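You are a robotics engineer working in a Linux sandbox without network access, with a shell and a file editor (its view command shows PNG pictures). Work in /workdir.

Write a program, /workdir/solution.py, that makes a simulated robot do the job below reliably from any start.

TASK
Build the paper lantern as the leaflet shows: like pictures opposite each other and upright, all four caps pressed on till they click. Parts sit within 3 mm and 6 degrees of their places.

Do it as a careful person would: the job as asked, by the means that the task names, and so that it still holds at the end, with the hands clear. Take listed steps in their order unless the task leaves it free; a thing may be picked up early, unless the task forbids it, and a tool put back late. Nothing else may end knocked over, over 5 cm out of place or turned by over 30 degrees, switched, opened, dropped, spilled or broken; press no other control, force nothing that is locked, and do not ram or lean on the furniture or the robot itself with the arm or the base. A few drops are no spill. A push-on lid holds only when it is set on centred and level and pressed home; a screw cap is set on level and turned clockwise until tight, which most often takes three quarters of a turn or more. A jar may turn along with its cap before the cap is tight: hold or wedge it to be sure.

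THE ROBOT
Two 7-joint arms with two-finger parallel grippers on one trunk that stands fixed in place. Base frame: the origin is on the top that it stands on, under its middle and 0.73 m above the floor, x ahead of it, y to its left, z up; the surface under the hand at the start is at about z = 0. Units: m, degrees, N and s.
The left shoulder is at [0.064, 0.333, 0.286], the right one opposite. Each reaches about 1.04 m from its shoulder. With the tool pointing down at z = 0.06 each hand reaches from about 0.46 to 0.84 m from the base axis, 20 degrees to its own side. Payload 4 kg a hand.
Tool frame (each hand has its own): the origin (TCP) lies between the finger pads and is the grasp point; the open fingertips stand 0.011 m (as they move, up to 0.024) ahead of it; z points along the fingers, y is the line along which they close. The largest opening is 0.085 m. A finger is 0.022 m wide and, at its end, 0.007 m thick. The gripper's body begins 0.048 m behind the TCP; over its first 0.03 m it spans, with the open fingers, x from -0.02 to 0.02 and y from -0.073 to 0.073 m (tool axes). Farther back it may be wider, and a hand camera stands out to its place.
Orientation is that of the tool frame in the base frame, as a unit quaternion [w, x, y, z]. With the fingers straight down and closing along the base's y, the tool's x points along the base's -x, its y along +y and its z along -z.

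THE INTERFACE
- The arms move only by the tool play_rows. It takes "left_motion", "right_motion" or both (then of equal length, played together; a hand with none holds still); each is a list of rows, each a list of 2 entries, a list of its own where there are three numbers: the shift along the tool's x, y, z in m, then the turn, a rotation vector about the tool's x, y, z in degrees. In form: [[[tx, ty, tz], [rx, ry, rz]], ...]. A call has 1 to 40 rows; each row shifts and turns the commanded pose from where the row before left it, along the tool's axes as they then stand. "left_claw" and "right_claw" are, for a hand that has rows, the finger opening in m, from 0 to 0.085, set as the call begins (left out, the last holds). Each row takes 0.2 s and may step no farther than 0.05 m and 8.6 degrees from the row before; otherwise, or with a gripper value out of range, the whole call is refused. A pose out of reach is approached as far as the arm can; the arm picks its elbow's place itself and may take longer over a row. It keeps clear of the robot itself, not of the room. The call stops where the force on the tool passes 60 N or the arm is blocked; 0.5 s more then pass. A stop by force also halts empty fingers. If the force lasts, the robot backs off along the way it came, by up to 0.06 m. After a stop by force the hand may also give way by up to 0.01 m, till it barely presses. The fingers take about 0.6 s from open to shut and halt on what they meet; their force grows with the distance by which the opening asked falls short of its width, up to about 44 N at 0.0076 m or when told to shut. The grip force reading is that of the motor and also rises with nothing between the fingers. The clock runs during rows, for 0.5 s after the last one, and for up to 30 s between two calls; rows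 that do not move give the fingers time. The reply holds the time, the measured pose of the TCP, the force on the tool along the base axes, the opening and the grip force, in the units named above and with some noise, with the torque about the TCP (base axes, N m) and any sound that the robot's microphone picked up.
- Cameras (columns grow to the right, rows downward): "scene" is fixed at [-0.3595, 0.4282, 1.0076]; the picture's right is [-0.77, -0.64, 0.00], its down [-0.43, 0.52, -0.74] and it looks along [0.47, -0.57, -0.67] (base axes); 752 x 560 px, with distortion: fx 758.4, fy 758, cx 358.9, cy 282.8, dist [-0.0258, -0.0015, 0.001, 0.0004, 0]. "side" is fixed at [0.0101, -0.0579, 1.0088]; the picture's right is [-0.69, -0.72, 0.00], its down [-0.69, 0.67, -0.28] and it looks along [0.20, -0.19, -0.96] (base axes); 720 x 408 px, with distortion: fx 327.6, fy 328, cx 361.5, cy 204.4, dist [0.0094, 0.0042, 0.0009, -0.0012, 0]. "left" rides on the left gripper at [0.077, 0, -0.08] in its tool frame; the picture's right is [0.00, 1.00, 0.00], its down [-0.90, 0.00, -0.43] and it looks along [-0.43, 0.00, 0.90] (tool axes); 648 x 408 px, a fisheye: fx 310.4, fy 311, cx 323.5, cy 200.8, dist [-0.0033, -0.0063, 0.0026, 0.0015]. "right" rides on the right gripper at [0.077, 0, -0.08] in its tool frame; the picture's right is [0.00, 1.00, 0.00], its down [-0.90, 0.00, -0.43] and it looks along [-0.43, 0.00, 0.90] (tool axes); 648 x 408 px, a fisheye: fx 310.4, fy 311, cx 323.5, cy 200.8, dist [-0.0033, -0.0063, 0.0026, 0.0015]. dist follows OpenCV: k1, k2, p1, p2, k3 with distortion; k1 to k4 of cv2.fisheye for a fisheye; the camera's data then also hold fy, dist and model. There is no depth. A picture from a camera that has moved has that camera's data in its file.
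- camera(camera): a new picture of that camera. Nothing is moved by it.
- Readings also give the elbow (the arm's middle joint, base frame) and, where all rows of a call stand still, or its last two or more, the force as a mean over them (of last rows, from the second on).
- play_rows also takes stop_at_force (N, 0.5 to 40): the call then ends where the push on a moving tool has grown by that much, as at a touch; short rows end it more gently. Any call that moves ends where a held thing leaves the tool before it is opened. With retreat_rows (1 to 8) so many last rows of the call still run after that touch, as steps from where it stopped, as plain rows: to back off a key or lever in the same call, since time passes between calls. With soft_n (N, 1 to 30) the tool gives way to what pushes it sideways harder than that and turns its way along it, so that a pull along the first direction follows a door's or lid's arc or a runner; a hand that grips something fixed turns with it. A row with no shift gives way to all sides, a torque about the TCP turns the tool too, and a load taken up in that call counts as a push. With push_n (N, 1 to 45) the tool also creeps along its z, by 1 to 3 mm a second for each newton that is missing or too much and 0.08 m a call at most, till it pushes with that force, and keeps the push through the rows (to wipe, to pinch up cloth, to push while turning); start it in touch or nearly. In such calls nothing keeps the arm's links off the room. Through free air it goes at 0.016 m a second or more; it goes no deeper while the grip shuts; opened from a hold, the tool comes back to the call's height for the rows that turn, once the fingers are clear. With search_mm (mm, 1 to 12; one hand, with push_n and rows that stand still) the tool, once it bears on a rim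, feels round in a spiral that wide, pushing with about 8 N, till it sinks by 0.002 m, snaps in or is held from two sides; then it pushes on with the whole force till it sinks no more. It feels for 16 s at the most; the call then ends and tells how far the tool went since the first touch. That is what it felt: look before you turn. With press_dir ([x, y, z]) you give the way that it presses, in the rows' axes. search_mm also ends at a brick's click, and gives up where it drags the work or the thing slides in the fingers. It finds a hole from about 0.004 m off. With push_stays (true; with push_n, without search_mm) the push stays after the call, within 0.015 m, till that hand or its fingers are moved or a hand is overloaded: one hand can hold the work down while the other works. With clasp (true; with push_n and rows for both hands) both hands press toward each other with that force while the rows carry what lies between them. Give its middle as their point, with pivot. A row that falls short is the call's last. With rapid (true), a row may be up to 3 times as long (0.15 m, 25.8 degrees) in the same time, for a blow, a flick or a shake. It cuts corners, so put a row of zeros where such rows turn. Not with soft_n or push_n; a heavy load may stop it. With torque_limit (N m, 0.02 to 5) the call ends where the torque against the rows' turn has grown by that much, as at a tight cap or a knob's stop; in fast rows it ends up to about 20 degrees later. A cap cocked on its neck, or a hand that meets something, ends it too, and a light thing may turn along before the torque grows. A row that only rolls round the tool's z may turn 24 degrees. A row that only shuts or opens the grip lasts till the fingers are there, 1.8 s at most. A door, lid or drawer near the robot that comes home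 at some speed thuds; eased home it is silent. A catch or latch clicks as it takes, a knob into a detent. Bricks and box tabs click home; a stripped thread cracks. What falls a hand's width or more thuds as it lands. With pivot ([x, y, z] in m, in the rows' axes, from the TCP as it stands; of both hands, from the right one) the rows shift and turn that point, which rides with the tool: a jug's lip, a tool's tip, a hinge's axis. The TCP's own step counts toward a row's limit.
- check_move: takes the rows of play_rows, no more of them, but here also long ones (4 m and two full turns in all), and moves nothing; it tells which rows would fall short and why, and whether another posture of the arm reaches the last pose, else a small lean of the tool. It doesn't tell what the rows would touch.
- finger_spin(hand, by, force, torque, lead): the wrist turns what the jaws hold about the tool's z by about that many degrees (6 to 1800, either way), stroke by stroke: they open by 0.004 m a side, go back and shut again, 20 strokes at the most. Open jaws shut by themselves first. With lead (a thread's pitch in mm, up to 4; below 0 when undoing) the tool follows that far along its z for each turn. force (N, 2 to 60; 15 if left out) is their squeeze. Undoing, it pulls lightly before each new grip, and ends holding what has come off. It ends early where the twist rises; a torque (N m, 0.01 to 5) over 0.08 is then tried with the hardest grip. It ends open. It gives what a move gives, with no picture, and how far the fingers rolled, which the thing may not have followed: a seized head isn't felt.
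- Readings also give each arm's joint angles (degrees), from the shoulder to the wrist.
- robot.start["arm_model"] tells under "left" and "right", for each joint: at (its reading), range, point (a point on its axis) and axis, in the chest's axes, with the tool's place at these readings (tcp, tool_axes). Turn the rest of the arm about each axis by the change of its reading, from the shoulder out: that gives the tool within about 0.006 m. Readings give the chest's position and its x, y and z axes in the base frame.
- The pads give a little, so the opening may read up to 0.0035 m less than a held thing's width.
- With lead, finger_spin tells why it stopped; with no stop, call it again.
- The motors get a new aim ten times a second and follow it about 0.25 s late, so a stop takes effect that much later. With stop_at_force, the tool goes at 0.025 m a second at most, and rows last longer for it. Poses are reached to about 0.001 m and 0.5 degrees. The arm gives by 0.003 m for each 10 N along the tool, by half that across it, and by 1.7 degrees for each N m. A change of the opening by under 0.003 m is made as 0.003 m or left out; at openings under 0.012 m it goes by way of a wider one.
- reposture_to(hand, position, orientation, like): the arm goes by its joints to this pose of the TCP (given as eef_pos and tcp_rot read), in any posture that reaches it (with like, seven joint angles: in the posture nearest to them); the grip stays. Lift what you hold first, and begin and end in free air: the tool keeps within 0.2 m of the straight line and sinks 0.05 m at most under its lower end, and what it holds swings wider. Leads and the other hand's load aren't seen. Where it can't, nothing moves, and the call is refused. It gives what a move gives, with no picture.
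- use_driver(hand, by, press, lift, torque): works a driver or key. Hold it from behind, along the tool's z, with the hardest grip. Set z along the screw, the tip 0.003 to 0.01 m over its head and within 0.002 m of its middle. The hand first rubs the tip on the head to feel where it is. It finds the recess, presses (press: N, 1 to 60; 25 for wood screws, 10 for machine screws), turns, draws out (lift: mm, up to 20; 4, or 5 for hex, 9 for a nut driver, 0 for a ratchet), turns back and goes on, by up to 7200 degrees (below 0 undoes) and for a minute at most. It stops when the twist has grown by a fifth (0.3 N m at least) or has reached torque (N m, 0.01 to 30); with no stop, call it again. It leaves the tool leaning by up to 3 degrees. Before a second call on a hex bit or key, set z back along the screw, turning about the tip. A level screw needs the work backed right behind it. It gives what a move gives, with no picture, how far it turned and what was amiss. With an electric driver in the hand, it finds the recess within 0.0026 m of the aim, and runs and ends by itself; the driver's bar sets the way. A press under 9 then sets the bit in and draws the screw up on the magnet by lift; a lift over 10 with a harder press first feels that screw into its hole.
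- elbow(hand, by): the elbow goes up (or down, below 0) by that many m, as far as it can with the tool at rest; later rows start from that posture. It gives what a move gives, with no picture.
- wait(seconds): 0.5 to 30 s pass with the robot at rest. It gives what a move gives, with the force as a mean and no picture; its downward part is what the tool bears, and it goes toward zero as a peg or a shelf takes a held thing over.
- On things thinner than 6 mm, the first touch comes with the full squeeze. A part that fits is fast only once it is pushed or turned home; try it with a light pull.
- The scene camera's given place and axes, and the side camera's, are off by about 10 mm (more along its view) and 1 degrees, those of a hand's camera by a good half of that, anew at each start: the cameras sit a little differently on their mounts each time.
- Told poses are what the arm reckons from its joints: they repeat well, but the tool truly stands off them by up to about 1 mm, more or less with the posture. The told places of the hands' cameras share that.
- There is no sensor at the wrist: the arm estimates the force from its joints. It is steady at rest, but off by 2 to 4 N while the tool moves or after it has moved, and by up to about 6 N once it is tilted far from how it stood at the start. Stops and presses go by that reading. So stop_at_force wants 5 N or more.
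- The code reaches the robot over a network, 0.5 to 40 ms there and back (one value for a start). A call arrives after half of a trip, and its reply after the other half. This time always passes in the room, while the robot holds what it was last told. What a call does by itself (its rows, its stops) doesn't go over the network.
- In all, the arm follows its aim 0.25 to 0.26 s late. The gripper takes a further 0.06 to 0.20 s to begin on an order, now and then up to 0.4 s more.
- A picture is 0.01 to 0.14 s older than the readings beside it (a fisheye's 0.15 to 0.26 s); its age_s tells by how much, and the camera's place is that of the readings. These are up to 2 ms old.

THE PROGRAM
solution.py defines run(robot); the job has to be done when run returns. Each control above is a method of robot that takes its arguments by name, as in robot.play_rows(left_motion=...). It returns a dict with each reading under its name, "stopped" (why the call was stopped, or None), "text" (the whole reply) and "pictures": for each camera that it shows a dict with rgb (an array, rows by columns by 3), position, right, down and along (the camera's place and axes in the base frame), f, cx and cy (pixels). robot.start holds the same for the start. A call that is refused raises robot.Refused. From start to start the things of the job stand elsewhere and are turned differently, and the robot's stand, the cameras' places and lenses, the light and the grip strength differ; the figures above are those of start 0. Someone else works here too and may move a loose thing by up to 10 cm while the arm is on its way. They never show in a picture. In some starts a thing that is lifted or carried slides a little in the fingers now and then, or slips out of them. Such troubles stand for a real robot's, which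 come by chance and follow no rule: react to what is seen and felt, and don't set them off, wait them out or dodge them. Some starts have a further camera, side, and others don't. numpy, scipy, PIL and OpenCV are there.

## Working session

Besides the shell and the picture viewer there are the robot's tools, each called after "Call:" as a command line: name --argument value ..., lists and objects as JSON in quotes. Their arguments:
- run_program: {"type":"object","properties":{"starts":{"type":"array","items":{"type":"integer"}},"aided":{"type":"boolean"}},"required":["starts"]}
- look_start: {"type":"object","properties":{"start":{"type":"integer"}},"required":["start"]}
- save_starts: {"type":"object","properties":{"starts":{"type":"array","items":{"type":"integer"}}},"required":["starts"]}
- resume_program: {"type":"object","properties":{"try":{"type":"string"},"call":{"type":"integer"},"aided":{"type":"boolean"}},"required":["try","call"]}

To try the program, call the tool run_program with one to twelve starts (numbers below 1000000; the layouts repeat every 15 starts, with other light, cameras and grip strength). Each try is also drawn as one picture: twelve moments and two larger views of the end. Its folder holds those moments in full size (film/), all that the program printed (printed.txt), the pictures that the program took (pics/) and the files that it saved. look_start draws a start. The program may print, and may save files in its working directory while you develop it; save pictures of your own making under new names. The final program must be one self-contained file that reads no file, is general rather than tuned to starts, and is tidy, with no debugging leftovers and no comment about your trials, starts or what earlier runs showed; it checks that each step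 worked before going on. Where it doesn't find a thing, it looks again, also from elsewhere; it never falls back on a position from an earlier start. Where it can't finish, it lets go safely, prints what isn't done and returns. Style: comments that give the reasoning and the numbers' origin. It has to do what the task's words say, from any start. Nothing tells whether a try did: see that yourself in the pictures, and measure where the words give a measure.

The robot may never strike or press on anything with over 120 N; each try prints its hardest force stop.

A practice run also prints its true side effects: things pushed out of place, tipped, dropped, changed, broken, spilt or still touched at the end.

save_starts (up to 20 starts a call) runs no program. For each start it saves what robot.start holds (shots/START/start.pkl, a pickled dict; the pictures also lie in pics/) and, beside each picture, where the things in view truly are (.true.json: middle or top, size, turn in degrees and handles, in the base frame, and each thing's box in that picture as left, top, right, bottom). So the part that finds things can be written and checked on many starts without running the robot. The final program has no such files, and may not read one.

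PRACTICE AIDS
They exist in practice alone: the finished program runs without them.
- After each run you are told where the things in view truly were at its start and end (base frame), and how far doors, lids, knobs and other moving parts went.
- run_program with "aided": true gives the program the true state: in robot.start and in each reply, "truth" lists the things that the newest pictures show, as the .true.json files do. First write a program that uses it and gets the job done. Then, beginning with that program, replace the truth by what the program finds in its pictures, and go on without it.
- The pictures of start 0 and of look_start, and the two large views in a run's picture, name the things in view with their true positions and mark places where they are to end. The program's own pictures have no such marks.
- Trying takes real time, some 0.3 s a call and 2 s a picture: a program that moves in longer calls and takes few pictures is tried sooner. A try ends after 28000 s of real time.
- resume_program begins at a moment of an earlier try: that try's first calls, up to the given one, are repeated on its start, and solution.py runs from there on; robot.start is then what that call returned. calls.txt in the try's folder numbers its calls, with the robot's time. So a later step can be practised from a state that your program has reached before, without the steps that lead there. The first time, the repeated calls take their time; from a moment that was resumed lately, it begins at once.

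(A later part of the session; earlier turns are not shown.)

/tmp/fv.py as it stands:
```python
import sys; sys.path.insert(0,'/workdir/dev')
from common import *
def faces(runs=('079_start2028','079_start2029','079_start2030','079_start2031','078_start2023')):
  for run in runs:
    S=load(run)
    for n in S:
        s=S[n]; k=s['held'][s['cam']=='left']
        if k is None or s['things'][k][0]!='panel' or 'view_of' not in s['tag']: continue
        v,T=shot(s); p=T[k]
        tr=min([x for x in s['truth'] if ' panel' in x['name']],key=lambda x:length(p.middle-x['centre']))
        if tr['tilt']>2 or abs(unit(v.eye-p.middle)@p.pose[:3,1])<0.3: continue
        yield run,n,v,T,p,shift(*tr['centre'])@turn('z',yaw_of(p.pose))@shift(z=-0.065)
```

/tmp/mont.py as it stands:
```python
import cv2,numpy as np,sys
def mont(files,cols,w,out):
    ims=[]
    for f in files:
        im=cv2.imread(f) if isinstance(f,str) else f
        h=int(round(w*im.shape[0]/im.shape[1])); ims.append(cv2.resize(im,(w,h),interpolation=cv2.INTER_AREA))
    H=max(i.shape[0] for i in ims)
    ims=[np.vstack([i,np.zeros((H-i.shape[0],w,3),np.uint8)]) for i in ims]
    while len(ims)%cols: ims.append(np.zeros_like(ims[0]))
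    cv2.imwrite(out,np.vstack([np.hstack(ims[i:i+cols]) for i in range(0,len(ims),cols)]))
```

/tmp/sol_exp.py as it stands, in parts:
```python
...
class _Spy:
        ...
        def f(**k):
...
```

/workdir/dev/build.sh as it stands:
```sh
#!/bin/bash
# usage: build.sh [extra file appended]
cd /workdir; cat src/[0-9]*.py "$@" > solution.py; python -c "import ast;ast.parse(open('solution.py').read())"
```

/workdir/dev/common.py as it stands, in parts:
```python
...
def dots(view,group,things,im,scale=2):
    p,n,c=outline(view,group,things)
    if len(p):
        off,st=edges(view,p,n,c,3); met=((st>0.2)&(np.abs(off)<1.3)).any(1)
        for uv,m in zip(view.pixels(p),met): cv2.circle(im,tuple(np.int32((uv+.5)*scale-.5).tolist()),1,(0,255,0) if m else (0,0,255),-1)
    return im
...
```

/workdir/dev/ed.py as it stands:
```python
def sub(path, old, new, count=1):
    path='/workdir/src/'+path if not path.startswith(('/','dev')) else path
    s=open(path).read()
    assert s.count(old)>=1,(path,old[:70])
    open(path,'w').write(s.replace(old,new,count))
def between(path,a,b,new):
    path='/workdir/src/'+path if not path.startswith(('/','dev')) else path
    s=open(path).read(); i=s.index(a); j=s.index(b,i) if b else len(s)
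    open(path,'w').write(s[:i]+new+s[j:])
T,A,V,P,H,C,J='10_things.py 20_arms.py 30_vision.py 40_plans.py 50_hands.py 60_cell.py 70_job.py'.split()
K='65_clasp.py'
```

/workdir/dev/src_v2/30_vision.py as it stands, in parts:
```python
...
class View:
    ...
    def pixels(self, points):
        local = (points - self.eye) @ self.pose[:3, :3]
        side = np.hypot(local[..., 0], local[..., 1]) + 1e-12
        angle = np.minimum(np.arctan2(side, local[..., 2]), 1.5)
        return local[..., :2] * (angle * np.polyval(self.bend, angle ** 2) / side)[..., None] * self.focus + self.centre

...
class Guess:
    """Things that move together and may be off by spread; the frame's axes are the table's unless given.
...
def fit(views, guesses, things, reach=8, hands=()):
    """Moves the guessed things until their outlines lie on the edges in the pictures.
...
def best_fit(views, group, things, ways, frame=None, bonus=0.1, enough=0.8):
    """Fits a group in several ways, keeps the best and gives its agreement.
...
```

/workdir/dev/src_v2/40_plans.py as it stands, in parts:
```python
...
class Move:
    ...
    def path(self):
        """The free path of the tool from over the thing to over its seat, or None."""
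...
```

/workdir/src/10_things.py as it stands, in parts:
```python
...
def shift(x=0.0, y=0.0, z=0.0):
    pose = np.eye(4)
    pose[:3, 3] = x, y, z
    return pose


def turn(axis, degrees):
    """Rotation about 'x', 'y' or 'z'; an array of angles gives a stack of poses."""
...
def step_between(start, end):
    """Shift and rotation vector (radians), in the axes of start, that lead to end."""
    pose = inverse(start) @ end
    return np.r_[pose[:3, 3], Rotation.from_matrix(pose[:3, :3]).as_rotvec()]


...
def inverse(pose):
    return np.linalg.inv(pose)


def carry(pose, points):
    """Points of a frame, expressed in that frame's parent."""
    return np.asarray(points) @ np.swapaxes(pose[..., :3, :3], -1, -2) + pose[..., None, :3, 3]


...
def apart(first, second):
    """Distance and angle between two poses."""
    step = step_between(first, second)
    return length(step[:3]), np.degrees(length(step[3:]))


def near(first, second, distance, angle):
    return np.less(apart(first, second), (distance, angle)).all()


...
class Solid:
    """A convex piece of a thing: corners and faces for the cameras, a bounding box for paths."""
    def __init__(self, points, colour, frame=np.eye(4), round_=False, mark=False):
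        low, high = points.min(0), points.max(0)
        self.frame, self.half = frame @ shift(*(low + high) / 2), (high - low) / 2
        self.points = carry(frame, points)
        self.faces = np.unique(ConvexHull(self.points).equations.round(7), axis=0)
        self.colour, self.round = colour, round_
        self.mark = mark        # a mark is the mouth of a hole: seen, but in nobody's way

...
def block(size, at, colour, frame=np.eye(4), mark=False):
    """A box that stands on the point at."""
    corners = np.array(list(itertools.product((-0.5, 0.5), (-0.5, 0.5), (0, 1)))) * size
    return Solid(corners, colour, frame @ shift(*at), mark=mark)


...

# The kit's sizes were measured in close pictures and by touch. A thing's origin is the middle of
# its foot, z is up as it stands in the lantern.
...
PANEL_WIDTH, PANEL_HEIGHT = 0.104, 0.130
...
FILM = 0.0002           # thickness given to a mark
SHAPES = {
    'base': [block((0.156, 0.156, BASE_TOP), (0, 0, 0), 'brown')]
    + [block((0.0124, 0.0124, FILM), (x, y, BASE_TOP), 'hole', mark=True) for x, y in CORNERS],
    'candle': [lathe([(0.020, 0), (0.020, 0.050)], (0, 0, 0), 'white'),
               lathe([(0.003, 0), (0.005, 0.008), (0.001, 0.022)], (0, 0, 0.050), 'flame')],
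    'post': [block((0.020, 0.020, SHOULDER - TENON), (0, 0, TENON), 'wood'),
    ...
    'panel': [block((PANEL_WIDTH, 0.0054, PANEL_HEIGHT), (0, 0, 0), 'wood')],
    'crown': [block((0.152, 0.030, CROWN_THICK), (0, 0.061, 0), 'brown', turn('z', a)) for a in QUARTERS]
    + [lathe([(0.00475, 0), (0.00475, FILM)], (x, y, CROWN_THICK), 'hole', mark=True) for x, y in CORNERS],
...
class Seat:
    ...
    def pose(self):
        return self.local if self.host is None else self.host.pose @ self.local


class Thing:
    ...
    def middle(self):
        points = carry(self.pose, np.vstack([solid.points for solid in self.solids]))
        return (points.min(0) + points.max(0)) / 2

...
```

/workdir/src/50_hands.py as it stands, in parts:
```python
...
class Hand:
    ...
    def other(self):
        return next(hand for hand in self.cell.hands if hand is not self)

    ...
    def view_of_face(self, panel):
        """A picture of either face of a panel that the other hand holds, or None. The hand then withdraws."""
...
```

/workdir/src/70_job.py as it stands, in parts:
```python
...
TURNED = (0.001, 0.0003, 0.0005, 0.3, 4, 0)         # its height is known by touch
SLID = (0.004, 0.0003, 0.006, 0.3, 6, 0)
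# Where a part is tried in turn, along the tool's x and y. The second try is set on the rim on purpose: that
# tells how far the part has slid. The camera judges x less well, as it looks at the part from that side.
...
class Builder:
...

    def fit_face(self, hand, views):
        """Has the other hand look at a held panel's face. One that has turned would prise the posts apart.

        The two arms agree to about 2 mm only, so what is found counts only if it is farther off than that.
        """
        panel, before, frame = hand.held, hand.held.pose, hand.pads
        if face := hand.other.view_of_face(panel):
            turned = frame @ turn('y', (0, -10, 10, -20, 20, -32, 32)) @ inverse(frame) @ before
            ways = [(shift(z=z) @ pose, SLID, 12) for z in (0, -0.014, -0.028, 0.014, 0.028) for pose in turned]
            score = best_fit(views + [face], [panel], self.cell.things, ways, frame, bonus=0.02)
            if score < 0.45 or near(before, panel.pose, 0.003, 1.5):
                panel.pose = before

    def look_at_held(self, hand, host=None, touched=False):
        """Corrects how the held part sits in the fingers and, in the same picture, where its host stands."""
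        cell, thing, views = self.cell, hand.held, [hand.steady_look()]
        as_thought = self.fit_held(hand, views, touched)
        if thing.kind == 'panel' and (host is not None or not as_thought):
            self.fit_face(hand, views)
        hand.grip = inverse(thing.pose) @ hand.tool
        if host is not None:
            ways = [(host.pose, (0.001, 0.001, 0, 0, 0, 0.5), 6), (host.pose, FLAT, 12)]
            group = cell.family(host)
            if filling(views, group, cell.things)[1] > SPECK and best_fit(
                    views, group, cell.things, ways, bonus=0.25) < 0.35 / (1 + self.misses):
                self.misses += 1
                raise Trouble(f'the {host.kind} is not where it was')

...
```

```bash
cd /workdir && dev/build.sh && cat > /tmp/fv_show.py <<'EOF'
import sys; sys.path.insert(0,'/tmp')
from fv import *
ims=[]
for run,n,v,T,p,tp in faces():
    im=v.rgb.copy()
    c=carry(tp,[(x,0,z) for x,z in ((-.052,0),(.052,0),(.052,.13),(-.052,.13))])
    px=v.pixels(c); m=px.mean(0).astype(int)
    x0=int(np.clip(m[0]-130,0,648-260)); y0=int(np.clip(m[1]-130,0,408-260))
    ims.append(cv2.resize(im[y0:y0+260,x0:x0+260],(300,300)))
    print(run,n,p.picture)
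while len(ims)%5: ims.append(np.zeros_like(ims[0]))
cv2.imwrite('/tmp/faces.png',np.vstack([np.hstack(ims[i:i+5]) for i in range(0,len(ims),5)])[...,::-1])
EOF
OPENBLAS_NUM_THREADS=1 python /tmp/fv_show.py; cat dev/common.py; cat dev/twist.py
```

```text
079_start2028 371 toadstool
079_start2028 437 toadstool
079_start2029 389 toadstool
079_start2029 468 toadstool
079_start2029 472 toadstool
079_start2029 611 fir
079_start2030 362 toadstool
079_start2030 379 toadstool
079_start2030 467 toadstool
079_start2030 491 toadstool
079_start2030 558 toadstool
079_start2031 379 toadstool
079_start2031 394 toadstool
079_start2031 455 toadstool
079_start2031 471 toadstool
079_start2031 564 toadstool
079_start2031 626 fir
079_start2031 689 fir
079_start2031 705 fir
import sys,pickle,json,glob,time,os; sys.path.insert(0,'/workdir'); sys.path.insert(0,'/workdir/dev')
from solution import *
from mont import mont
np.set_printoptions(precision=3,suppress=True,linewidth=200)
NAMES={'lantern base':'base','battery candle':'candle','grooved post':'post','toadstool panel':'panel','fir panel':'panel','crown frame':'crown','post cap':'cap','panel rack':'panel rack','paper lantern leaflet':'leaflet'}
def truth_things(L,racks=True):
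    T=[]
    for t in L:
        k=NAMES.get(t['name'])
        if not k: continue
        c=t['centre']; th=Thing(k,on_table(c[0],c[1],t['yaw'],c[2]-t['size'][2]/2 if k in('post','panel') or c[2]>0.04 and k!='leaflet' else 0))
        if k=='panel': th.picture=t['name'].split()[0]
        T.append(th)
    P=[t for t in T if t.kind=='post']
    if racks and len(P)==4:
        xy=np.array([p.place[:2] for p in P]); d=np.linalg.svd(xy-xy.mean(0))[2][0]
        T.append(Thing('post rack',on_table(*xy.mean(0),np.degrees(np.arctan2(d[1],d[0])))))
    return T
def seat_up(T):
    for t in T:
        R=[r for r in T if r.kind==t.kind+' rack']
        if R: t.seat=Seat(R[0],inverse(R[0].pose)@t.pose,SEATS[R[0].kind][t.kind][1])
    return T
def layout(s):
    seen={}
    files=[f for ss in range(s%15,60,15) for f in glob.glob(f'/workdir/shots/{ss}/pics/*.true.json')]
    L=[t for f in files for t in json.load(open(f))['things']]
    for f in glob.glob('/workdir/dev/extra_truth/%d_*.json'%(s%15)): L+=json.load(open(f))
    for t in L:
        if not any(k[0]==t['name'] and np.linalg.norm(np.array(k[1])-t['centre'])<0.01 for k in seen): seen[(t['name'],tuple(t['centre']))]=t
    return truth_things(list(seen.values()))
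def draw(view,things,scale=2,im=None,col=(255,0,255)):
    if im is None: im=cv2.resize(view.rgb,None,fx=scale,fy=scale,interpolation=cv2.INTER_CUBIC)[:,:,::-1].copy()
    for th in things:
        for s in th.solids:
            P=carry(th.pose,s.points); eye=place_of(view.pose); d=unit(P.mean(0)-eye); a=unit(np.cross(d,[0.3,0.5,0.8])); b=np.cross(d,a)
            r=P-eye; z=r@d
            if z.min()<=0.001: continue
            h=ConvexHull(np.c_[r@a/z,r@b/z]).vertices
            for i,j in zip(h,np.roll(h,1)):
                uv=view.pixels(np.linspace(P[i],P[j],8)); cv2.polylines(im,[np.int32(((uv+.5)*scale-.5)*16)],False,col,1,cv2.LINE_AA,4)
    return im
_m=pickle.load(open('/workdir/shots/0/start.pkl','rb'))
ARMS={k:Arm(_m['arm_model'][k],np.array(_m['chest position'])) for k in('left','right')}
class FakeHand:
    def __init__(s): s.mount=np.eye(4); s.doubt=0.007
def tool_of(st,h):
    w,x,y,z=st[h+'_tcp_rot']; T=shift(*st[h+'_eef_pos']); T[:3,:3]=Rotation.from_quat([x,y,z,w]).as_matrix(); return T
def mkview(d,hands):
    h=d['cam']; st=d['state']; B=[]
    for k,a in ARMS.items():
        hb=hand_balls(st[k+'_opening']); p,r=a.balls(np.array(st[k+'_joint angles'])*a.signs,hb); p[:len(hb)]=carry(tool_of(st,k),hb[:,:3])
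        B+=[np.c_[p,r],np.c_[np.linspace(a.foot,a.shoulder,8),np.full(8,0.05)]]
    for a,b,r in Room.MAST: B.append(np.c_[np.linspace(a,b,25),np.full(25,r)])
    return View(d,hands[h],np.vstack(B))
def classim(v):
    C={'table':(255,128,0),'brown':(0,0,255),'orange':(0,200,255),'wood':(0,255,0),'white':(255,0,255)}
    im=sum(v.colour(k)[...,None]/255*np.array(c) for k,c in C.items())
    return np.uint8(np.clip(im,0,255)*(0.3+0.7*v.clear[...,None]/255))
def full_layout(s):
    T=layout(s)
    if not any(t.kind=='panel rack' for t in T):
        P=[t for t in T if t.kind=='panel']; c=np.mean([p.place for p in P],0); T.append(Thing('panel rack',on_table(c[0],c[1],yaw_of(P[0].pose))))
    return seat_up(T)
PARK={'left':np.array([70,5,0,75,0,100,0.]),'right':np.array([-70,5,0,75,0,100,0.])}

class PlanHand:
    def __init__(s,side,T): s.side=side; s.arm=ARMS[side]; s.T=T; s.held=None; s.avoids=lambda t:False
    def room(s,without=(),planning=True):
        o='left' if s.side=='right' else 'right'; P={'left':np.array([75,5,0,75,0,100,0.]),'right':np.array([-75,5,0,75,0,100,0.])}
        return Room(s.arm,[t for t in s.T if t not in without],ARMS[o],P[o])
def load(run):
    d=pickle.load(open(f'/workdir/runs/{run}/shots.pkl','rb'))
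    F=sorted([f for f in os.listdir(f'/workdir/runs/{run}/pics') if f.endswith('.png') and not f.startswith('000')],key=lambda f:int(f.split('_')[0]))
    d['shots']=[s for s in d['shots'] if s['cam']!='scene']; F=[f for f in F if 'scene' not in f and 'side' not in f]; F=F[len(F)-len(d['shots']):]
    for s,f in zip(d['shots'],F): s['run']=run; s['file']='pics/'+f; assert s['cam'] in f,(s['n'],f)
    return {s['n']:s for s in d['shots'] if s['cam'] in('left','right')}
def shot(s):
    H={k:FakeHand() for k in('left','right')}
    for k,m in zip(H,s['mounts']): H[k].mount=m.copy(); H[k].doubt=0.003
    d=dict(s); d['rgb']=cv2.imread(f"/workdir/runs/{s['run']}/{s['file']}")[:,:,::-1].copy()
    T=[]
    for k,p,pic,host in s['things']: t=Thing(k,p.copy()); t.picture=pic; T.append(t)
    for t,x in zip(T,s['things']):
        if x[3] is not None: t.seat=Seat(T[x[3]],inverse(T[x[3]].pose)@t.pose,0.014)
    return mkview(d,H),T
def dots(view,group,things,im,scale=2):
    p,n,c=outline(view,group,things)
    if len(p):
        off,st=edges(view,p,n,c,3); met=((st>0.2)&(np.abs(off)<1.3)).any(1)
        for uv,m in zip(view.pixels(p),met): cv2.circle(im,tuple(np.int32((uv+.5)*scale-.5).tolist()),1,(0,255,0) if m else (0,0,255),-1)
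    return im
def cell_at(s):
    """A Cell with the model and readings of a saved shot; its robot cannot move."""
    class R: pass
    r=R(); r.start=dict(_m); r.start.update(s['state']); r.Refused=RuntimeError
    c=Cell(r); v,T=shot(s); c.things=T
    for h,m,k in zip(c.hands,s['mounts'],s['held']):
        h.mount=m.copy(); h.doubt=0.003
        if k is not None: h.held=T[k]; h.grip=inverse(T[k].pose)@h.tool
    for t in T:
        if t.host is not None: t.seat=c.seat_of(t) or t.seat
        t.strayed=t.pose[2,2]<0.95
    g=np.array([(x,y) for x in np.arange(0.1,0.6,0.02) for y in np.arange(-0.6,0.6,0.02)]); c.spots=g[np.argsort(length(g-(0.4,0)))]
    return c
def views_of(S,ns,c):
    H={h.side:h for h in c.hands}; V=[]
    for n in ns:
        d=dict(S[n]); d['rgb']=cv2.imread(f"/workdir/runs/{d['run']}/{d['file']}")[:,:,::-1].copy(); V.append(mkview(d,H))
    return V
def table_of(S):
    ns=list(S); first=[n for n in ns if S[n]['tag'].endswith('fetch')]; c=cell_at(S[max(n for n in ns if n<first[0])])
    return Map(views_of(S,ns[:20],c),c.things,(0.3,0),1.1,0.01).table()
def plain_views(run,lo,hi,c):
    """Views of a run without trace: the arm is reckoned from the camera's pose."""
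    V=[]
    for f in sorted(glob.glob(f'/workdir/runs/{run}/pics/*.json'),key=lambda f:int(os.path.basename(f).split('_')[0])):
        n,side=os.path.basename(f)[:-5].split('_')[:2]
        if lo<=int(n)<=hi and side in('left','right'):
            d=json.load(open(f)); d['rgb']=cv2.imread(f[:-5]+'.png')[:,:,::-1].copy(); h=[h for h in c.hands if h.side==side][0]
            cam=shift(*d['position']); cam[:3,:3]=np.array([d['right'],d['down'],d['along']]).T
            rel=shift(0.077,0,-0.08); a=np.radians(25.5); rel[:3,:3]=np.array([[0,1,0],[-np.cos(a),0,-np.sin(a)],[-np.sin(a),0,np.cos(a)]]).T
            tool=cam@inverse(rel); B=[]
            for x in c.hands:
                hb=hand_balls(0.085); p,r=x.arm.balls(x.arm.solve(tool) if x is h else x.parked,hb); B+=[np.c_[p,r],np.c_[np.linspace(x.arm.foot,x.arm.shoulder,8),np.full(8,0.05)]]
            for a,b,r in Room.MAST: B.append(np.c_[np.linspace(a,b,25),np.full(25,r)])
            v=View(d,h,np.vstack(B)); v.n=int(n); V.append(v)
    return V
def laid_out(s):
    """The cell of a layout as it was known at the first fetch."""
    r,n,pose,half=pickle.load(open('/workdir/dev/lay/lay%d.pkl'%s,'rb')); c=cell_at(load(r)[n])
    c.table=Thing('table',pose,solids=[block((*(2*half[:2]),FILM),(0,0,-FILM),'table')]); c.border=[border_of(c.table,*c.all('leaflet'))]
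    return c


# ===== development: mislead the model about how a panel is held =====
_grasp = Hand.grasp
_TW = np.random.default_rng(int(_tm.time() * 1e6) % 2 ** 32)
def _misgrasp(self, thing, grip):
    _grasp(self, thing, grip)
    if thing.kind == 'panel' and not hasattr(thing, 'twisted'):
        thing.twisted = True; k = _TW.uniform()
        if k < 0.3:     # a real slide of 24 mm in the slot
            held, self.held = self.held, None
            self.set_fingers(0.012); self.straight(shift(z=0.024) @ self.tool, 0.015); self.play([STILL] * 4, 0); self.held = held
            print('NOTE slid by 24'); _LOG['sunk'] = True
        elif k < 0.85: _LOG['twist'] = (_TW.choice((-1, 1)) * _TW.uniform(2, 18), _TW.uniform(0, 0.012))
Hand.grasp = _misgrasp
_straight = Hand.straight
def _short(self, target, pace=0.03):
    if _LOG.pop('sunk', None): target = shift(z=-0.024) @ target
    return _straight(self, target, pace)
Hand.straight = _short
_lah = Builder.look_at_held
def _mislook(self, hand, host=None, touched=False):
    if _LOG.get('twist') and (host is not None or _TW.uniform() < 0.5):
        a, z = _LOG.pop('twist'); print('NOTE model turned by %.1f, raised by %.1f' % (a, z * 1e3))
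        hand.grip = hand.grip @ shift(z=0.011) @ turn('y', a) @ shift(z=z - 0.011); hand.held.pose = hand.tool @ inverse(hand.grip)
    return _lah(self, hand, host, touched)
Builder.look_at_held = _mislook
_wrap(Hand, 'view_of_face', lambda r, s, p: print('    [%d] face view' % _LOG['spy'].n, r and ('%.2f at %.2f' % (abs(unit(r.eye - p.middle) @ p.pose[:3, 1]), length(r.eye - p.middle)))))
_adv = Builder.advance
def _advance(self):
    if 'crown' in self.undone()[0][0]: raise Stuck('PANELS DONE')
    return _adv(self)
Builder.advance = _advance
```

View /tmp/faces.png

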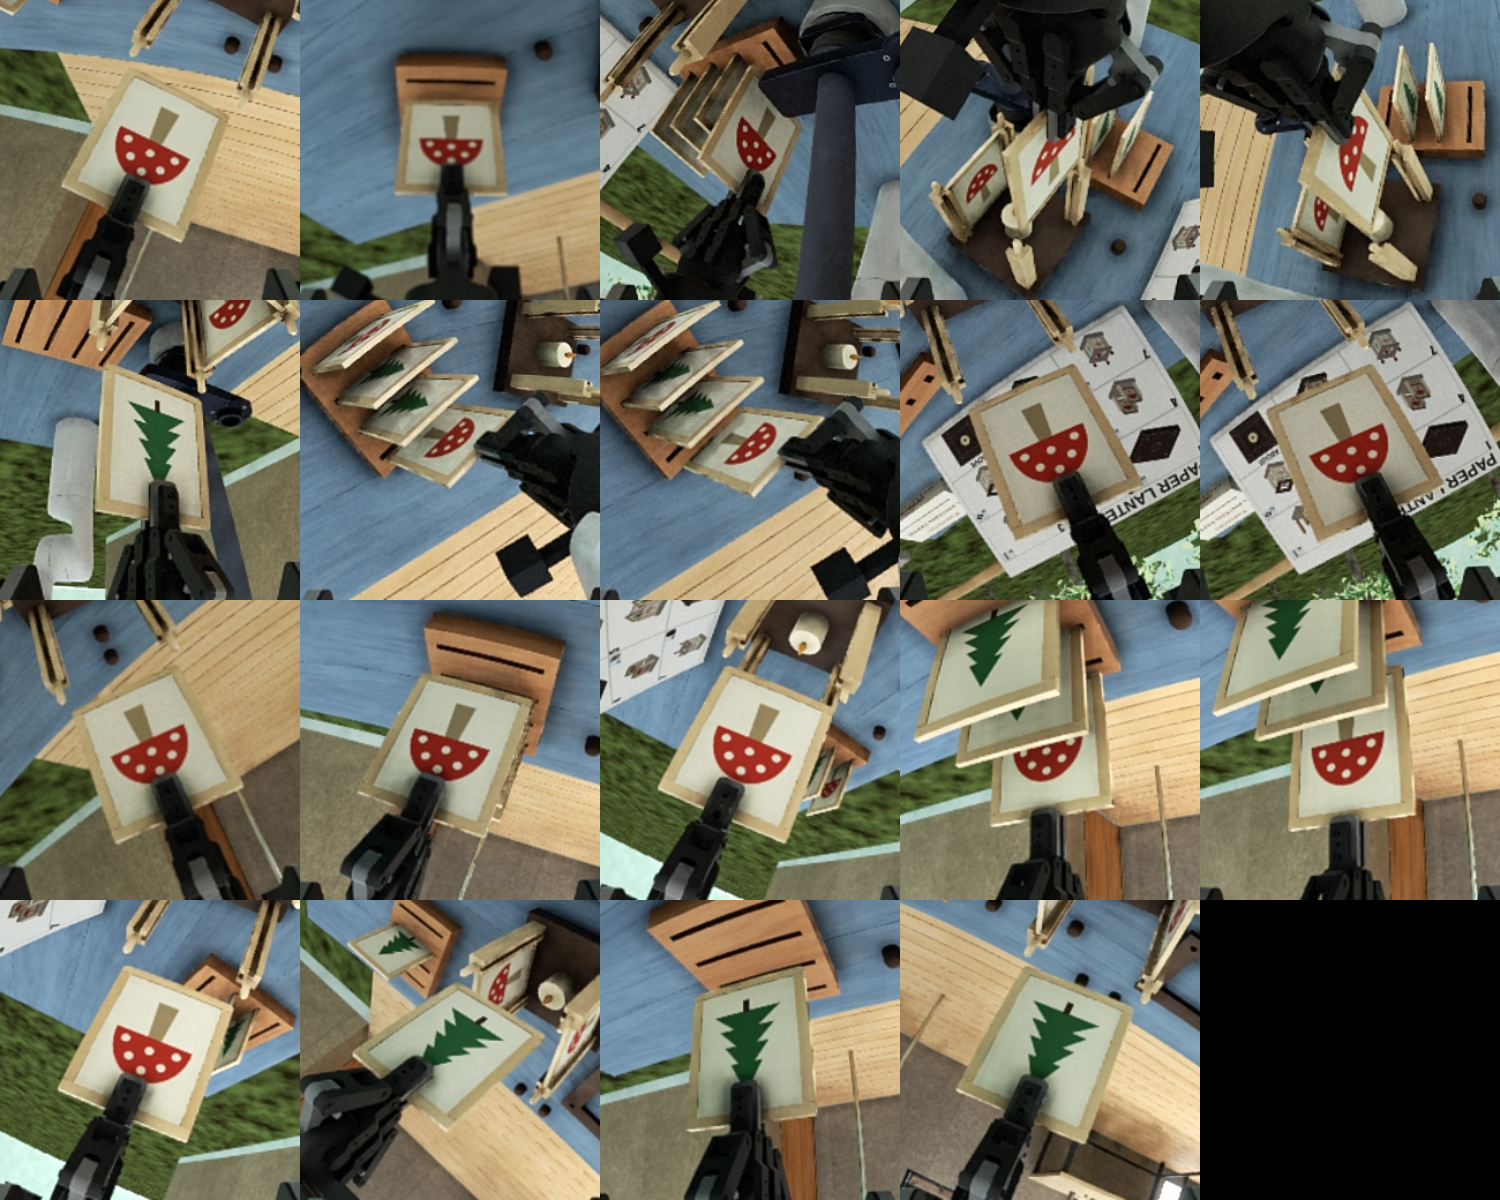

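```bash
cd /workdir && cat > /tmp/fv_rect.py <<'EOF'
import sys; sys.path.insert(0,'/tmp')
from fv import *
ims=[]
for run,n,v,T,p,tp in faces():
    if n in (389,362,379,689,705,611,626,371,467,564) :
        p.pose=tp.copy()
        g=fit([v],[Guess([p],(0.002,0.0003,0.002,0.3,1,0))],T,6)
        side=np.sign((v.eye-p.middle)@p.pose[:3,1])
        X,Z=np.meshgrid(np.arange(-60,60,0.4),np.arange(140,-10,-0.4))
        P=np.dstack([X/1e3,np.full(X.shape,side*0.0005),Z/1e3])
        im=cv2.remap(v.rgb,np.float32(v.pixels(carry(p.pose,P.reshape(-1,3)).reshape(P.shape))),None,cv2.INTER_CUBIC)
        for x in range(-50,60,10): cv2.line(im,(int((x+60)/0.4),0),(int((x+60)/0.4),8),(0,0,255))
        for z in range(0,140,10): cv2.line(im,(0,int((140-z)/0.4)),(8,int((140-z)/0.4)),(0,0,255))
        ims.append(im); print(run,n,round(g.share,2),np.round(step_between(tp,p.pose)*[1e3,1e3,1e3,57,57,57],1))
while len(ims)%6: ims.append(np.zeros_like(ims[0]))
cv2.imwrite('/tmp/faces.png',np.vstack([np.hstack(ims[i:i+6]) for i in range(0,len(ims),6)])[...,::-1])
EOF
OPENBLAS_NUM_THREADS=1 python /tmp/fv_rect.py; grep -n "def picture_on" -A32 src/60_cell.py
```

```text
079_start2028 371 0.04 [-0.   0.   0.5  0.   0.  -0. ]
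079_start2029 389 0.56 [-0.   1.3 -0.7 -0.2 -0.   0. ]
079_start2029 611 1.0 [-0.3  0.  -0.2  0.  -0.  -0. ]
079_start2030 362 0.96 [-0.1  0.  -0.4 -0.4 -0.1 -0. ]
079_start2030 379 0.96 [ 0.3 -0.7  0.  -0.7 -0.3 -0. ]
079_start2030 467 0.85 [-0.4  0.1 -0.1 -0.1 -0.1 -0. ]
079_start2031 379 0.46 [-0.   0.5  0.2 -0.1 -0.   0. ]
079_start2031 564 0.98 [-0.1  0.1  0.8  0.1  0.1 -0. ]
079_start2031 626 0.49 [-0.1 -0.4  1.  -0.1  0.  -0. ]
079_start2031 689 0.61 [ 0.2 -1.  -0.3 -0.1 -0.   0. ]
079_start2031 705 0.35 [-0.1 -0.5  1.2 -0.1 -0.  -0. ]
45:def picture_on(views, panel, things):
46-    """Which picture a panel shows, or None if too little is in sight; and how many points say that it is upright.
47-
48-    A toadstool's red is a half disc over the panel's middle, a fir's green a triangle; both faces show the same.
49-    """
50-    x, z = np.meshgrid(np.linspace(-0.036, 0.036, 13), np.linspace(0.023, PANEL_HEIGHT - 0.023, 15))
51-    drawn = {'toadstool': (z > 0.063) & (np.hypot(x / 0.032, (z - 0.063) / 0.038) < 1),
52-             'fir': (z > 0.034) & (np.abs(x) < 0.36 * (0.106 - z))}
53-    shown = {name: np.zeros(x.shape) for name in drawn}
54-    for view in views:
55-        toward = unit(carry(inverse(panel.pose), [view.eye])[0] - (0, 0, 0.07))
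56-        points = carry(panel.pose, np.c_[x.ravel(), np.full(x.size, 0.0025 * np.sign(toward[1])), z.ravel()])
57-        seen = view.sees(points, things).reshape(x.shape) * (abs(toward[1]) > 0.15)
58-        for name in drawn:
59-            shown[name] += seen * sample(view.colour(name), view.pixels(points).reshape(*x.shape, 2))
60-    best = max(shown, key=lambda name: shown[name].sum())
61-    if shown[best].sum() < max(6, 0.8 * np.sum([*shown.values()])):
62-        return None, 0
63-    return best, shown[best][drawn[best]].sum() - shown[best][drawn[best][::-1]].sum()
64-
65-
66-class Cell:
67-    """The robot and what it knows of the table."""
68-
69-    def __init__(self, robot):
70-        self.robot, self.readings = robot, robot.start
71-        self.hands = [Hand(self, side) for side in ('left', 'right')]
72-        self.things = []
73-        self.lost = []          # groups of things that are not where they were
74-        self.fences = {}        # round lost hosts, which are in the way still
75-        self.doubted = None     # a place that has to be looked at before going on
76-        self.table = None
77-        self.border = []        # round the table: what stands beyond it is not known
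```

View /tmp/faces.png

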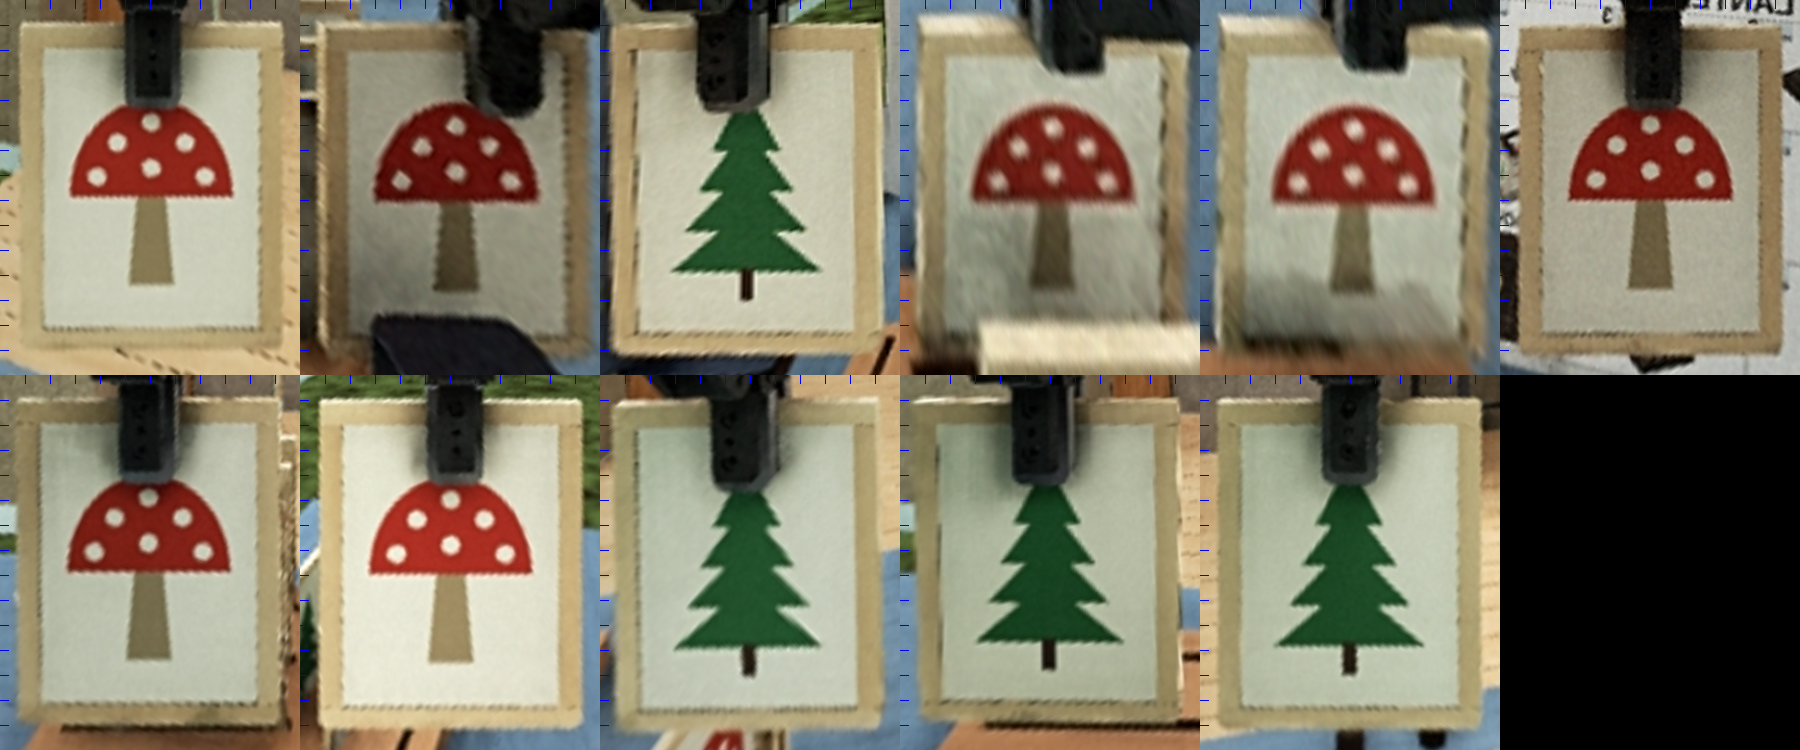

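```bash
cd /workdir && cat > /tmp/e.py <<'EOF'
import sys; sys.path.insert(0,'dev')
from ed import *
sub(T,'''# The kit's sizes were measured''','''def drawing(corners, colour):
    """A patch of a panel's picture from (x, z) pairs; it shows on both faces of the paper."""
    return Solid(np.array([(x, y, z) for x, z in corners for y in (-FILM, FILM)]), colour, mark=True)


# The kit's sizes were measured''')
sub(T,'''        self.mark = mark        # a mark is the mouth of a hole: seen, but in nobody's way''',
'''        self.mark = mark        # a picture or the mouth of a hole: seen, but in nobody's way''')
sub(T,'''    'crown': [block((0.152''','''    'toadstool': [drawing([(0.0323 * np.cos(a), 0.061 + 0.038 * np.sin(a)) for a in np.linspace(0, np.pi, 19)],
                          'toadstool')],
    'fir': [drawing([(-half, z), (half, z), (0, z + 0.0265)], 'fir')
            for half, z in ((0.030, 0.032), (0.024, 0.048), (0.0185, 0.064), (0.013, 0.080))],
    'crown': [block((0.152''')
between(J,'    def fit_face(self, hand, views):','    def look_at_held(self, hand','''    def fit_face(self, hand, views):
        """Has the other hand look at a held panel's picture. A panel that has turned would prise the posts apart.

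        The two arms agree to about 2 mm only, so what is found counts only if it is farther off
        than that, and the holding hand's own picture then has the last word on the shift.
        """
        panel, frame, picture = hand.held, hand.pads, Thing(hand.held.picture, hand.held.pose)
        if face := hand.other.view_of_face(panel):
            turned = frame @ turn('y', (0, -10, 10, -20, 20, -32, 32)) @ inverse(frame) @ panel.pose
            ways = [(shift(z=z) @ pose, SLID, 12) for z in (0, -0.014, -0.028, 0.014, 0.028) for pose in turned]
            things = [picture if thing is panel else thing for thing in self.cell.things]
            score = best_fit([face], [picture], things, ways, frame, 0.02, 0.7)
            if score > 0.45 and not near(panel.pose, picture.pose, 0.003, 1.5):
                best_fit(views, [panel], self.cell.things, [(picture.pose, SHIFTED, 6)], frame)

''')
sub(J,'''SLID = (0.004, 0.0003, 0.006, 0.3, 6, 0)
''','''SHIFTED = (0.0015, 0.0003, 0.0015, 0.3, 0.3, 0)     # its turn was seen by the other hand
SLID = (0.004, 0.0003, 0.006, 0.3, 6, 0)
''')
EOF
python /tmp/e.py && dev/build.sh && cat > /tmp/fv_t.py <<'EOF'
import sys; sys.path.insert(0,'/tmp')
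from fv import *
rng=np.random.default_rng(1)
ims=[]
for run,n,v,T,p,tp in faces():
    pic=Thing(p.picture,tp.copy()); things=[pic if t is p else t for t in T]
    frame=tp@shift(z=0.11)
    s0=best_fit([v],[pic],things,[(tp,SLID,12)],frame); p0=pic.pose.copy(); g=fit([v],[Guess([pic],SLID,frame)],things,3)
    out='%s %d %-9s score %.2f share %.2f pts %d err %s |'%(run[-4:],n,p.picture,s0,g.share,g.points,np.round(step_between(tp,p0)[[0,2,4]]*[1e3,1e3,57.3],1))
    im=dots(v,[pic],things,cv2.resize(v.rgb,None,fx=3,fy=3,interpolation=cv2.INTER_CUBIC)[:,:,::-1].copy(),3); m=(v.pixels(pic.middle[None])[0]*3).astype(int)
    x0=int(np.clip(m[0]-150,0,1644)); y0=int(np.clip(m[1]-150,0,924)); ims.append(im[y0:y0+300,x0:x0+300])
    t0=time.time()
    for k in range(4):
        a,z,x=rng.uniform(-30,30),rng.uniform(-0.03,0.03),rng.normal(0,0.002)
        st=shift(z=z)@frame@shift(x)@turn('y',a)@inverse(frame)@tp
        fr=frame
        turned=fr@turn('y',(0,-10,10,-20,20,-32,32))@inverse(fr)@st
        ways=[(shift(z=z)@q,SLID,12) for z in (0,-0.014,-0.028,0.014,0.028) for q in turned]
        s=best_fit([v],[pic],things,ways,fr,0.02,0.7); d=apart(p0,pic.pose)
        out+=' %.2f(%.1f,%.1f)'%(s,d[0]*1e3,d[1])
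    print(out,'%.1fs'%((time.time()-t0)/4))
while len(ims)%5: ims.append(np.zeros_like(ims[0]))
cv2.imwrite('/tmp/faces.png',np.vstack([np.hstack(ims[i:i+5]) for i in range(0,len(ims),5)]))
EOF
OPENBLAS_NUM_THREADS=1 python /tmp/fv_t.py
```

```text
2028 371 toadstool score 0.82 share 1.00 pts 47 err [ 0.4  1.2 -0.1] | 0.82(1.4,1.3) 0.82(1.0,0.9) 0.82(1.2,1.0) 0.81(0.1,0.1) 0.4s
2028 437 toadstool score 0.69 share 1.00 pts 35 err [ 0.2 -1.  -0.3] | 0.70(0.7,0.6) 0.70(0.8,0.7) 0.70(3.3,2.9) 0.69(2.5,2.1) 0.5s
2029 389 toadstool score 0.81 share 1.00 pts 35 err [ 4.5 -3.  -1. ] | 0.70(1.9,0.5) 0.70(5.1,4.5) 0.82(3.5,3.3) 0.82(1.5,1.3) 0.4s
2029 468 toadstool score 0.47 share 0.81 pts 21 err [ 1.8 -1.3 -0.5] | 0.52(2.8,0.5) 0.49(5.4,4.6) 0.55(3.2,1.0) 0.51(7.6,5.6) 0.4s
2029 472 toadstool score 0.65 share 1.00 pts 12 err [-0.2 -1.6 -0. ] | 0.57(1.4,1.7) 0.55(2.3,1.2) 0.44(13.6,11.9) 0.65(2.1,1.4) 0.3s
2029 611 fir       score 0.90 share 0.96 pts 45 err [-3.2 -0.6  0.7] | 0.91(0.5,0.6) 0.90(0.4,0.5) 0.94(0.8,1.0) 0.90(0.2,0.2) 0.6s
2030 362 toadstool score 0.59 share 0.86 pts 37 err [ 2.4 -2.9 -0.7] | 0.67(4.1,3.0) 0.61(4.8,4.5) 0.61(7.9,6.8) 0.62(0.8,0.9) 0.4s
2030 379 toadstool score 0.67 share 0.90 pts 41 err [ 2.4 -2.9 -0.5] | 0.67(0.8,0.9) 0.64(0.4,0.2) 0.65(2.2,1.2) 0.63(1.6,2.0) 0.4s
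2030 467 toadstool score 0.82 share 1.00 pts 48 err [-0.2 -0.6 -0.1] | 0.82(0.4,0.3) 0.81(1.3,1.2) 0.82(0.1,0.1) 0.82(0.1,0.1) 0.2s
2030 491 toadstool score 0.80 share 1.00 pts 49 err [-0.4 -0.6 -0.1] | 0.81(0.3,0.4) 0.80(0.1,0.2) 0.81(0.6,0.6) 0.80(1.3,1.1) 0.4s
2030 558 toadstool score 0.79 share 1.00 pts 48 err [-0.3  0.3  0. ] | 0.79(1.1,1.1) 0.79(0.4,0.4) 0.79(1.0,0.9) 0.79(0.7,0.5) 0.2s
2031 379 toadstool score 0.80 share 1.00 pts 48 err [-1.1  0.5  0. ] | 0.80(0.2,0.1) 0.81(0.2,0.1) 0.80(0.3,0.3) 0.80(0.8,0.8) 0.5s
2031 394 toadstool score 0.81 share 1.00 pts 50 err [-0.2  0.5  0.1] | 0.81(0.9,0.9) 0.81(0.5,0.4) 0.80(0.7,0.7) 0.81(0.7,0.6) 0.4s
2031 455 toadstool score 0.75 share 1.00 pts 30 err [-1.3  0.9  0.4] | 0.75(5.0,4.3) 0.75(3.2,2.7) 0.74(4.8,4.1) 0.75(2.3,1.9) 0.3s
2031 471 toadstool score 0.81 share 1.00 pts 58 err [-1.8  0.3  0.7] | 0.81(0.1,0.1) 0.80(1.0,0.8) 0.81(0.4,0.4) 0.81(0.1,0.1) 0.3s
2031 564 toadstool score 0.79 share 1.00 pts 49 err [-0.   0.5  0.1] | 0.79(0.1,0.1) 0.79(0.4,0.3) 0.79(1.9,1.7) 0.78(0.7,0.6) 0.3s
2031 626 fir       score 0.82 share 0.91 pts 64 err [-0.7  0.1 -0.4] | 0.86(0.5,0.5) 0.85(0.6,0.6) 0.80(0.4,0.5) 0.86(1.1,1.7) 0.5s
2031 689 fir       score 0.86 share 0.92 pts 74 err [-0.7  0.9 -0.2] | 0.87(0.1,0.1) 0.88(0.1,0.2) 0.86(0.1,0.1) 0.88(0.1,0.1) 0.7s
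2031 705 fir       score 0.92 share 0.96 pts 75 err [-0.5  1.1 -0. ] | 0.92(0.3,0.2) 0.91(0.7,0.8) 0.91(0.3,0.3) 0.91(0.7,0.8) 0.5s
```

```bash
cd /workdir && cat > /tmp/fv_t.py <<'EOF'
import sys; sys.path.insert(0,'/tmp')
from fv import *
W,H,b=PANEL_WIDTH,PANEL_HEIGHT,0.009
SHAPES['frame']=[block((W-2*b,FILM,H-2*b),(0,0,b),'white')]+[block((b,0.0054,H),(x*(W-b)/2,0,0),'wood') for x in(-1,1)]+[block((W,0.0054,b),(0,0,z),'wood') for z in(0,H-b)]
rng=np.random.default_rng(1)
ims=[]
for run,n,v,T,p,tp in faces():
    pic=Thing(p.picture,tp.copy()); rim=Thing('frame',tp.copy()); oth=[t for t in T if t is not p]; things=oth+[pic,rim]
    frame=tp@shift(z=0.11)
    s0=best_fit([v],[pic,rim],things,[(tp,SLID,12)],frame); p0=pic.pose.copy(); g=fit([v],[Guess([pic,rim],SLID,frame)],things,3)
    out='%s %d %-4s score %.2f share %.2f pts %d err %s |'%(run[-4:],n,p.picture[:4],s0,g.share,g.points,np.round(step_between(tp,p0)[[0,2,4]]*[1e3,1e3,57.3],1))
    im=dots(v,[pic,rim],things,cv2.resize(v.rgb,None,fx=2,fy=2,interpolation=cv2.INTER_CUBIC)[:,:,::-1].copy(),2); m=(v.pixels(pic.middle[None])[0]*2).astype(int)
    x0=int(np.clip(m[0]-180,0,1296-360)); y0=int(np.clip(m[1]-180,0,816-360)); ims.append(im[y0:y0+360,x0:x0+360])
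    t0=time.time(); o1=o2=''
    for k in range(4):
        a,z,x=rng.uniform(-30,30),rng.uniform(-0.03,0.03),rng.normal(0,0.002)
        st=shift(z=z)@frame@shift(x)@turn('y',a)@inverse(frame)@tp
        fr=frame
        turned=fr@turn('y',(0,-10,10,-20,20,-32,32))@inverse(fr)@st
        ways=[(shift(z=z)@q,SLID,12) for z in (0,-0.014,-0.028,0.014,0.028) for q in turned]
        s=best_fit([v],[pic],oth+[pic],ways,fr,0.02,0.7); rim.pose=pic.pose.copy()
        fit([v],[Guess([pic,rim],SLID,fr)],things,12); d=apart(p0,pic.pose)
        o1+=' %.2f(%.1f,%.1f)'%(s,d[0]*1e3,d[1])
        s=best_fit([v],[pic,rim],things,ways,fr,0.02,0.7); d=apart(p0,pic.pose)
        o2+=' %.2f(%.1f,%.1f)'%(s,d[0]*1e3,d[1])
    print(out,o1,'|',o2,'%.1fs'%((time.time()-t0)/4))
while len(ims)%5: ims.append(np.zeros_like(ims[0]))
cv2.imwrite('/tmp/faces.png',np.vstack([np.hstack(ims[i:i+5]) for i in range(0,len(ims),5)]))
EOF
OPENBLAS_NUM_THREADS=1 python /tmp/fv_t.py
```

```text
2028 371 toad score 0.61 share 0.63 pts 352 err [0.3 1.  0. ] |  0.82(0.0,0.0) 0.82(0.0,0.0) 0.82(0.0,0.0) 0.81(0.0,0.0) |  0.61(0.2,0.2) 0.61(0.1,0.0) 0.61(0.1,0.1) 0.61(0.0,0.0) 1.8s
2028 437 toad score 0.88 share 0.93 pts 208 err [-0.2 -0.5 -0. ] |  0.70(0.1,0.0) 0.70(0.1,0.0) 0.70(0.0,0.0) 0.69(0.0,0.0) |  0.87(0.3,0.1) 0.87(0.3,0.0) 0.86(0.3,0.3) 0.87(0.1,0.1) 0.5s
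2029 389 toad score 0.66 share 0.69 pts 123 err [ 1.5 -3.   0.5] |  0.70(0.1,0.3) 0.70(0.6,0.6) 0.82(0.6,1.2) 0.82(0.3,0.7) |  0.60(0.4,0.4) 0.64(1.7,1.1) 0.67(0.6,0.1) 0.64(0.7,0.8) 1.6s
2029 468 toad score 0.77 share 0.81 pts 98 err [-0.9 -1.5 -0.3] |  0.52(0.4,0.0) 0.49(0.6,0.5) 0.55(0.1,0.1) 0.51(1.3,1.0) |  0.74(0.5,0.3) 0.77(1.0,0.6) 0.79(2.8,0.2) 0.76(1.9,0.2) 1.0s
2029 472 toad score 0.82 share 0.84 pts 125 err [-2.1 -0.6  0.1] |  0.57(0.1,0.0) 0.55(0.3,0.1) 0.44(5.3,7.5) 0.65(0.2,0.0) |  0.88(1.6,0.3) 0.91(0.7,0.0) 0.73(1.2,2.0) 0.87(0.5,0.0) 1.6s
2029 611 fir  score 0.90 share 0.93 pts 133 err [-0.3 -0.9 -0.5] |  0.91(0.1,0.0) 0.90(0.1,0.1) 0.94(0.2,0.2) 0.90(0.1,0.1) |  0.90(0.3,0.2) 0.90(0.3,0.1) 0.92(0.5,0.7) 0.90(0.3,0.2) 2.0s
2030 362 toad score 0.86 share 0.96 pts 113 err [-0.7 -2.2  0.5] |  0.67(0.3,0.3) 0.61(0.5,0.4) 0.61(0.7,0.6) 0.62(0.3,0.2) |  0.88(0.3,0.2) 0.89(2.2,1.6) 0.90(0.7,0.6) 0.84(1.7,1.3) 1.0s
2030 379 toad score 0.79 share 0.86 pts 165 err [-0.9 -2.3  1. ] |  0.67(0.1,0.1) 0.64(0.1,0.1) 0.65(0.1,0.1) 0.63(0.1,0.1) |  0.80(0.1,0.1) 0.78(0.3,0.2) 0.77(1.3,1.0) 0.76(0.7,0.7) 0.7s
2030 467 toad score 0.90 share 0.95 pts 352 err [-0.3 -0.6 -0.1] |  0.82(0.0,0.0) 0.81(0.0,0.0) 0.82(0.1,0.0) 0.82(0.0,0.0) |  0.91(0.1,0.0) 0.89(0.1,0.1) 0.91(0.1,0.0) 0.91(0.1,0.0) 1.0s
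2030 491 toad score 0.90 share 0.94 pts 339 err [-0.4 -0.5 -0.3] |  0.81(0.1,0.0) 0.80(0.1,0.0) 0.81(0.1,0.0) 0.80(0.1,0.0) |  0.91(0.0,0.0) 0.91(0.1,0.0) 0.91(0.1,0.1) 0.90(0.1,0.0) 1.4s
2030 558 toad score 0.65 share 0.67 pts 349 err [-0.3  0.2 -0.1] |  0.79(0.0,0.0) 0.79(0.0,0.0) 0.79(0.0,0.0) 0.79(0.0,0.0) |  0.65(0.2,0.2) 0.65(0.0,0.0) 0.65(0.1,0.1) 0.65(0.1,0.1) 1.5s
2031 379 toad score 0.82 share 0.86 pts 269 err [-0.5  0.3 -0.2] |  0.80(0.0,0.0) 0.81(0.0,0.0) 0.80(0.0,0.0) 0.80(0.0,0.0) |  0.83(0.1,0.1) 0.82(0.1,0.1) 0.83(0.0,0.0) 0.83(0.1,0.1) 1.8s
2031 394 toad score 0.95 share 1.00 pts 305 err [-0.2  0.5  0. ] |  0.81(0.0,0.0) 0.81(0.0,0.0) 0.80(0.0,0.0) 0.81(0.0,0.0) |  0.91(0.2,0.2) 0.95(0.0,0.0) 0.95(0.0,0.0) 0.95(0.1,0.1) 1.1s
2031 455 toad score 0.58 share 0.61 pts 178 err [-0.   0.6 -0.1] |  0.75(0.4,0.3) 0.75(0.0,0.0) 0.74(1.9,1.1) 0.75(0.2,0.1) |  0.60(1.9,0.9) 0.60(2.0,1.1) 0.60(2.0,1.1) 0.59(2.3,1.5) 1.6s
2031 471 toad score 0.65 share 0.70 pts 231 err [-0.6  0.1  0.4] |  0.81(0.0,0.0) 0.80(0.1,0.0) 0.81(0.0,0.0) 0.81(0.0,0.0) |  0.66(0.1,0.0) 0.66(0.1,0.1) 0.66(0.2,0.1) 0.66(0.1,0.1) 1.6s
2031 564 toad score 0.94 share 0.99 pts 322 err [-0.1  0.5  0.1] |  0.79(0.0,0.0) 0.79(0.0,0.0) 0.79(0.0,0.0) 0.78(0.0,0.0) |  0.94(0.0,0.0) 0.94(0.0,0.0) 0.94(0.0,0.0) 0.94(0.0,0.0) 1.4s
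2031 626 fir  score 0.77 share 0.77 pts 265 err [ 0.4  0.2 -0.8] |  0.86(0.0,0.0) 0.85(0.0,0.0) 0.80(0.1,0.0) 0.86(0.1,0.1) |  0.77(0.1,0.0) 0.77(0.1,0.1) 0.76(0.2,0.1) 0.77(0.1,0.0) 1.8s
2031 689 fir  score 0.77 share 0.81 pts 321 err [-0.   0.5 -0.4] |  0.87(0.0,0.0) 0.88(0.1,0.0) 0.86(0.0,0.0) 0.88(0.1,0.0) |  0.78(0.2,0.1) 0.78(0.2,0.0) 0.77(0.2,0.1) 0.77(0.2,0.0) 1.5s
2031 705 fir  score 0.74 share 0.74 pts 371 err [-0.2  1.3 -0.1] |  0.92(0.0,0.0) 0.91(0.0,0.0) 0.91(0.0,0.0) 0.91(0.0,0.0) |  0.74(0.1,0.0) 0.74(0.1,0.1) 0.74(0.1,0.1) 0.74(0.1,0.1) 1.7s
```

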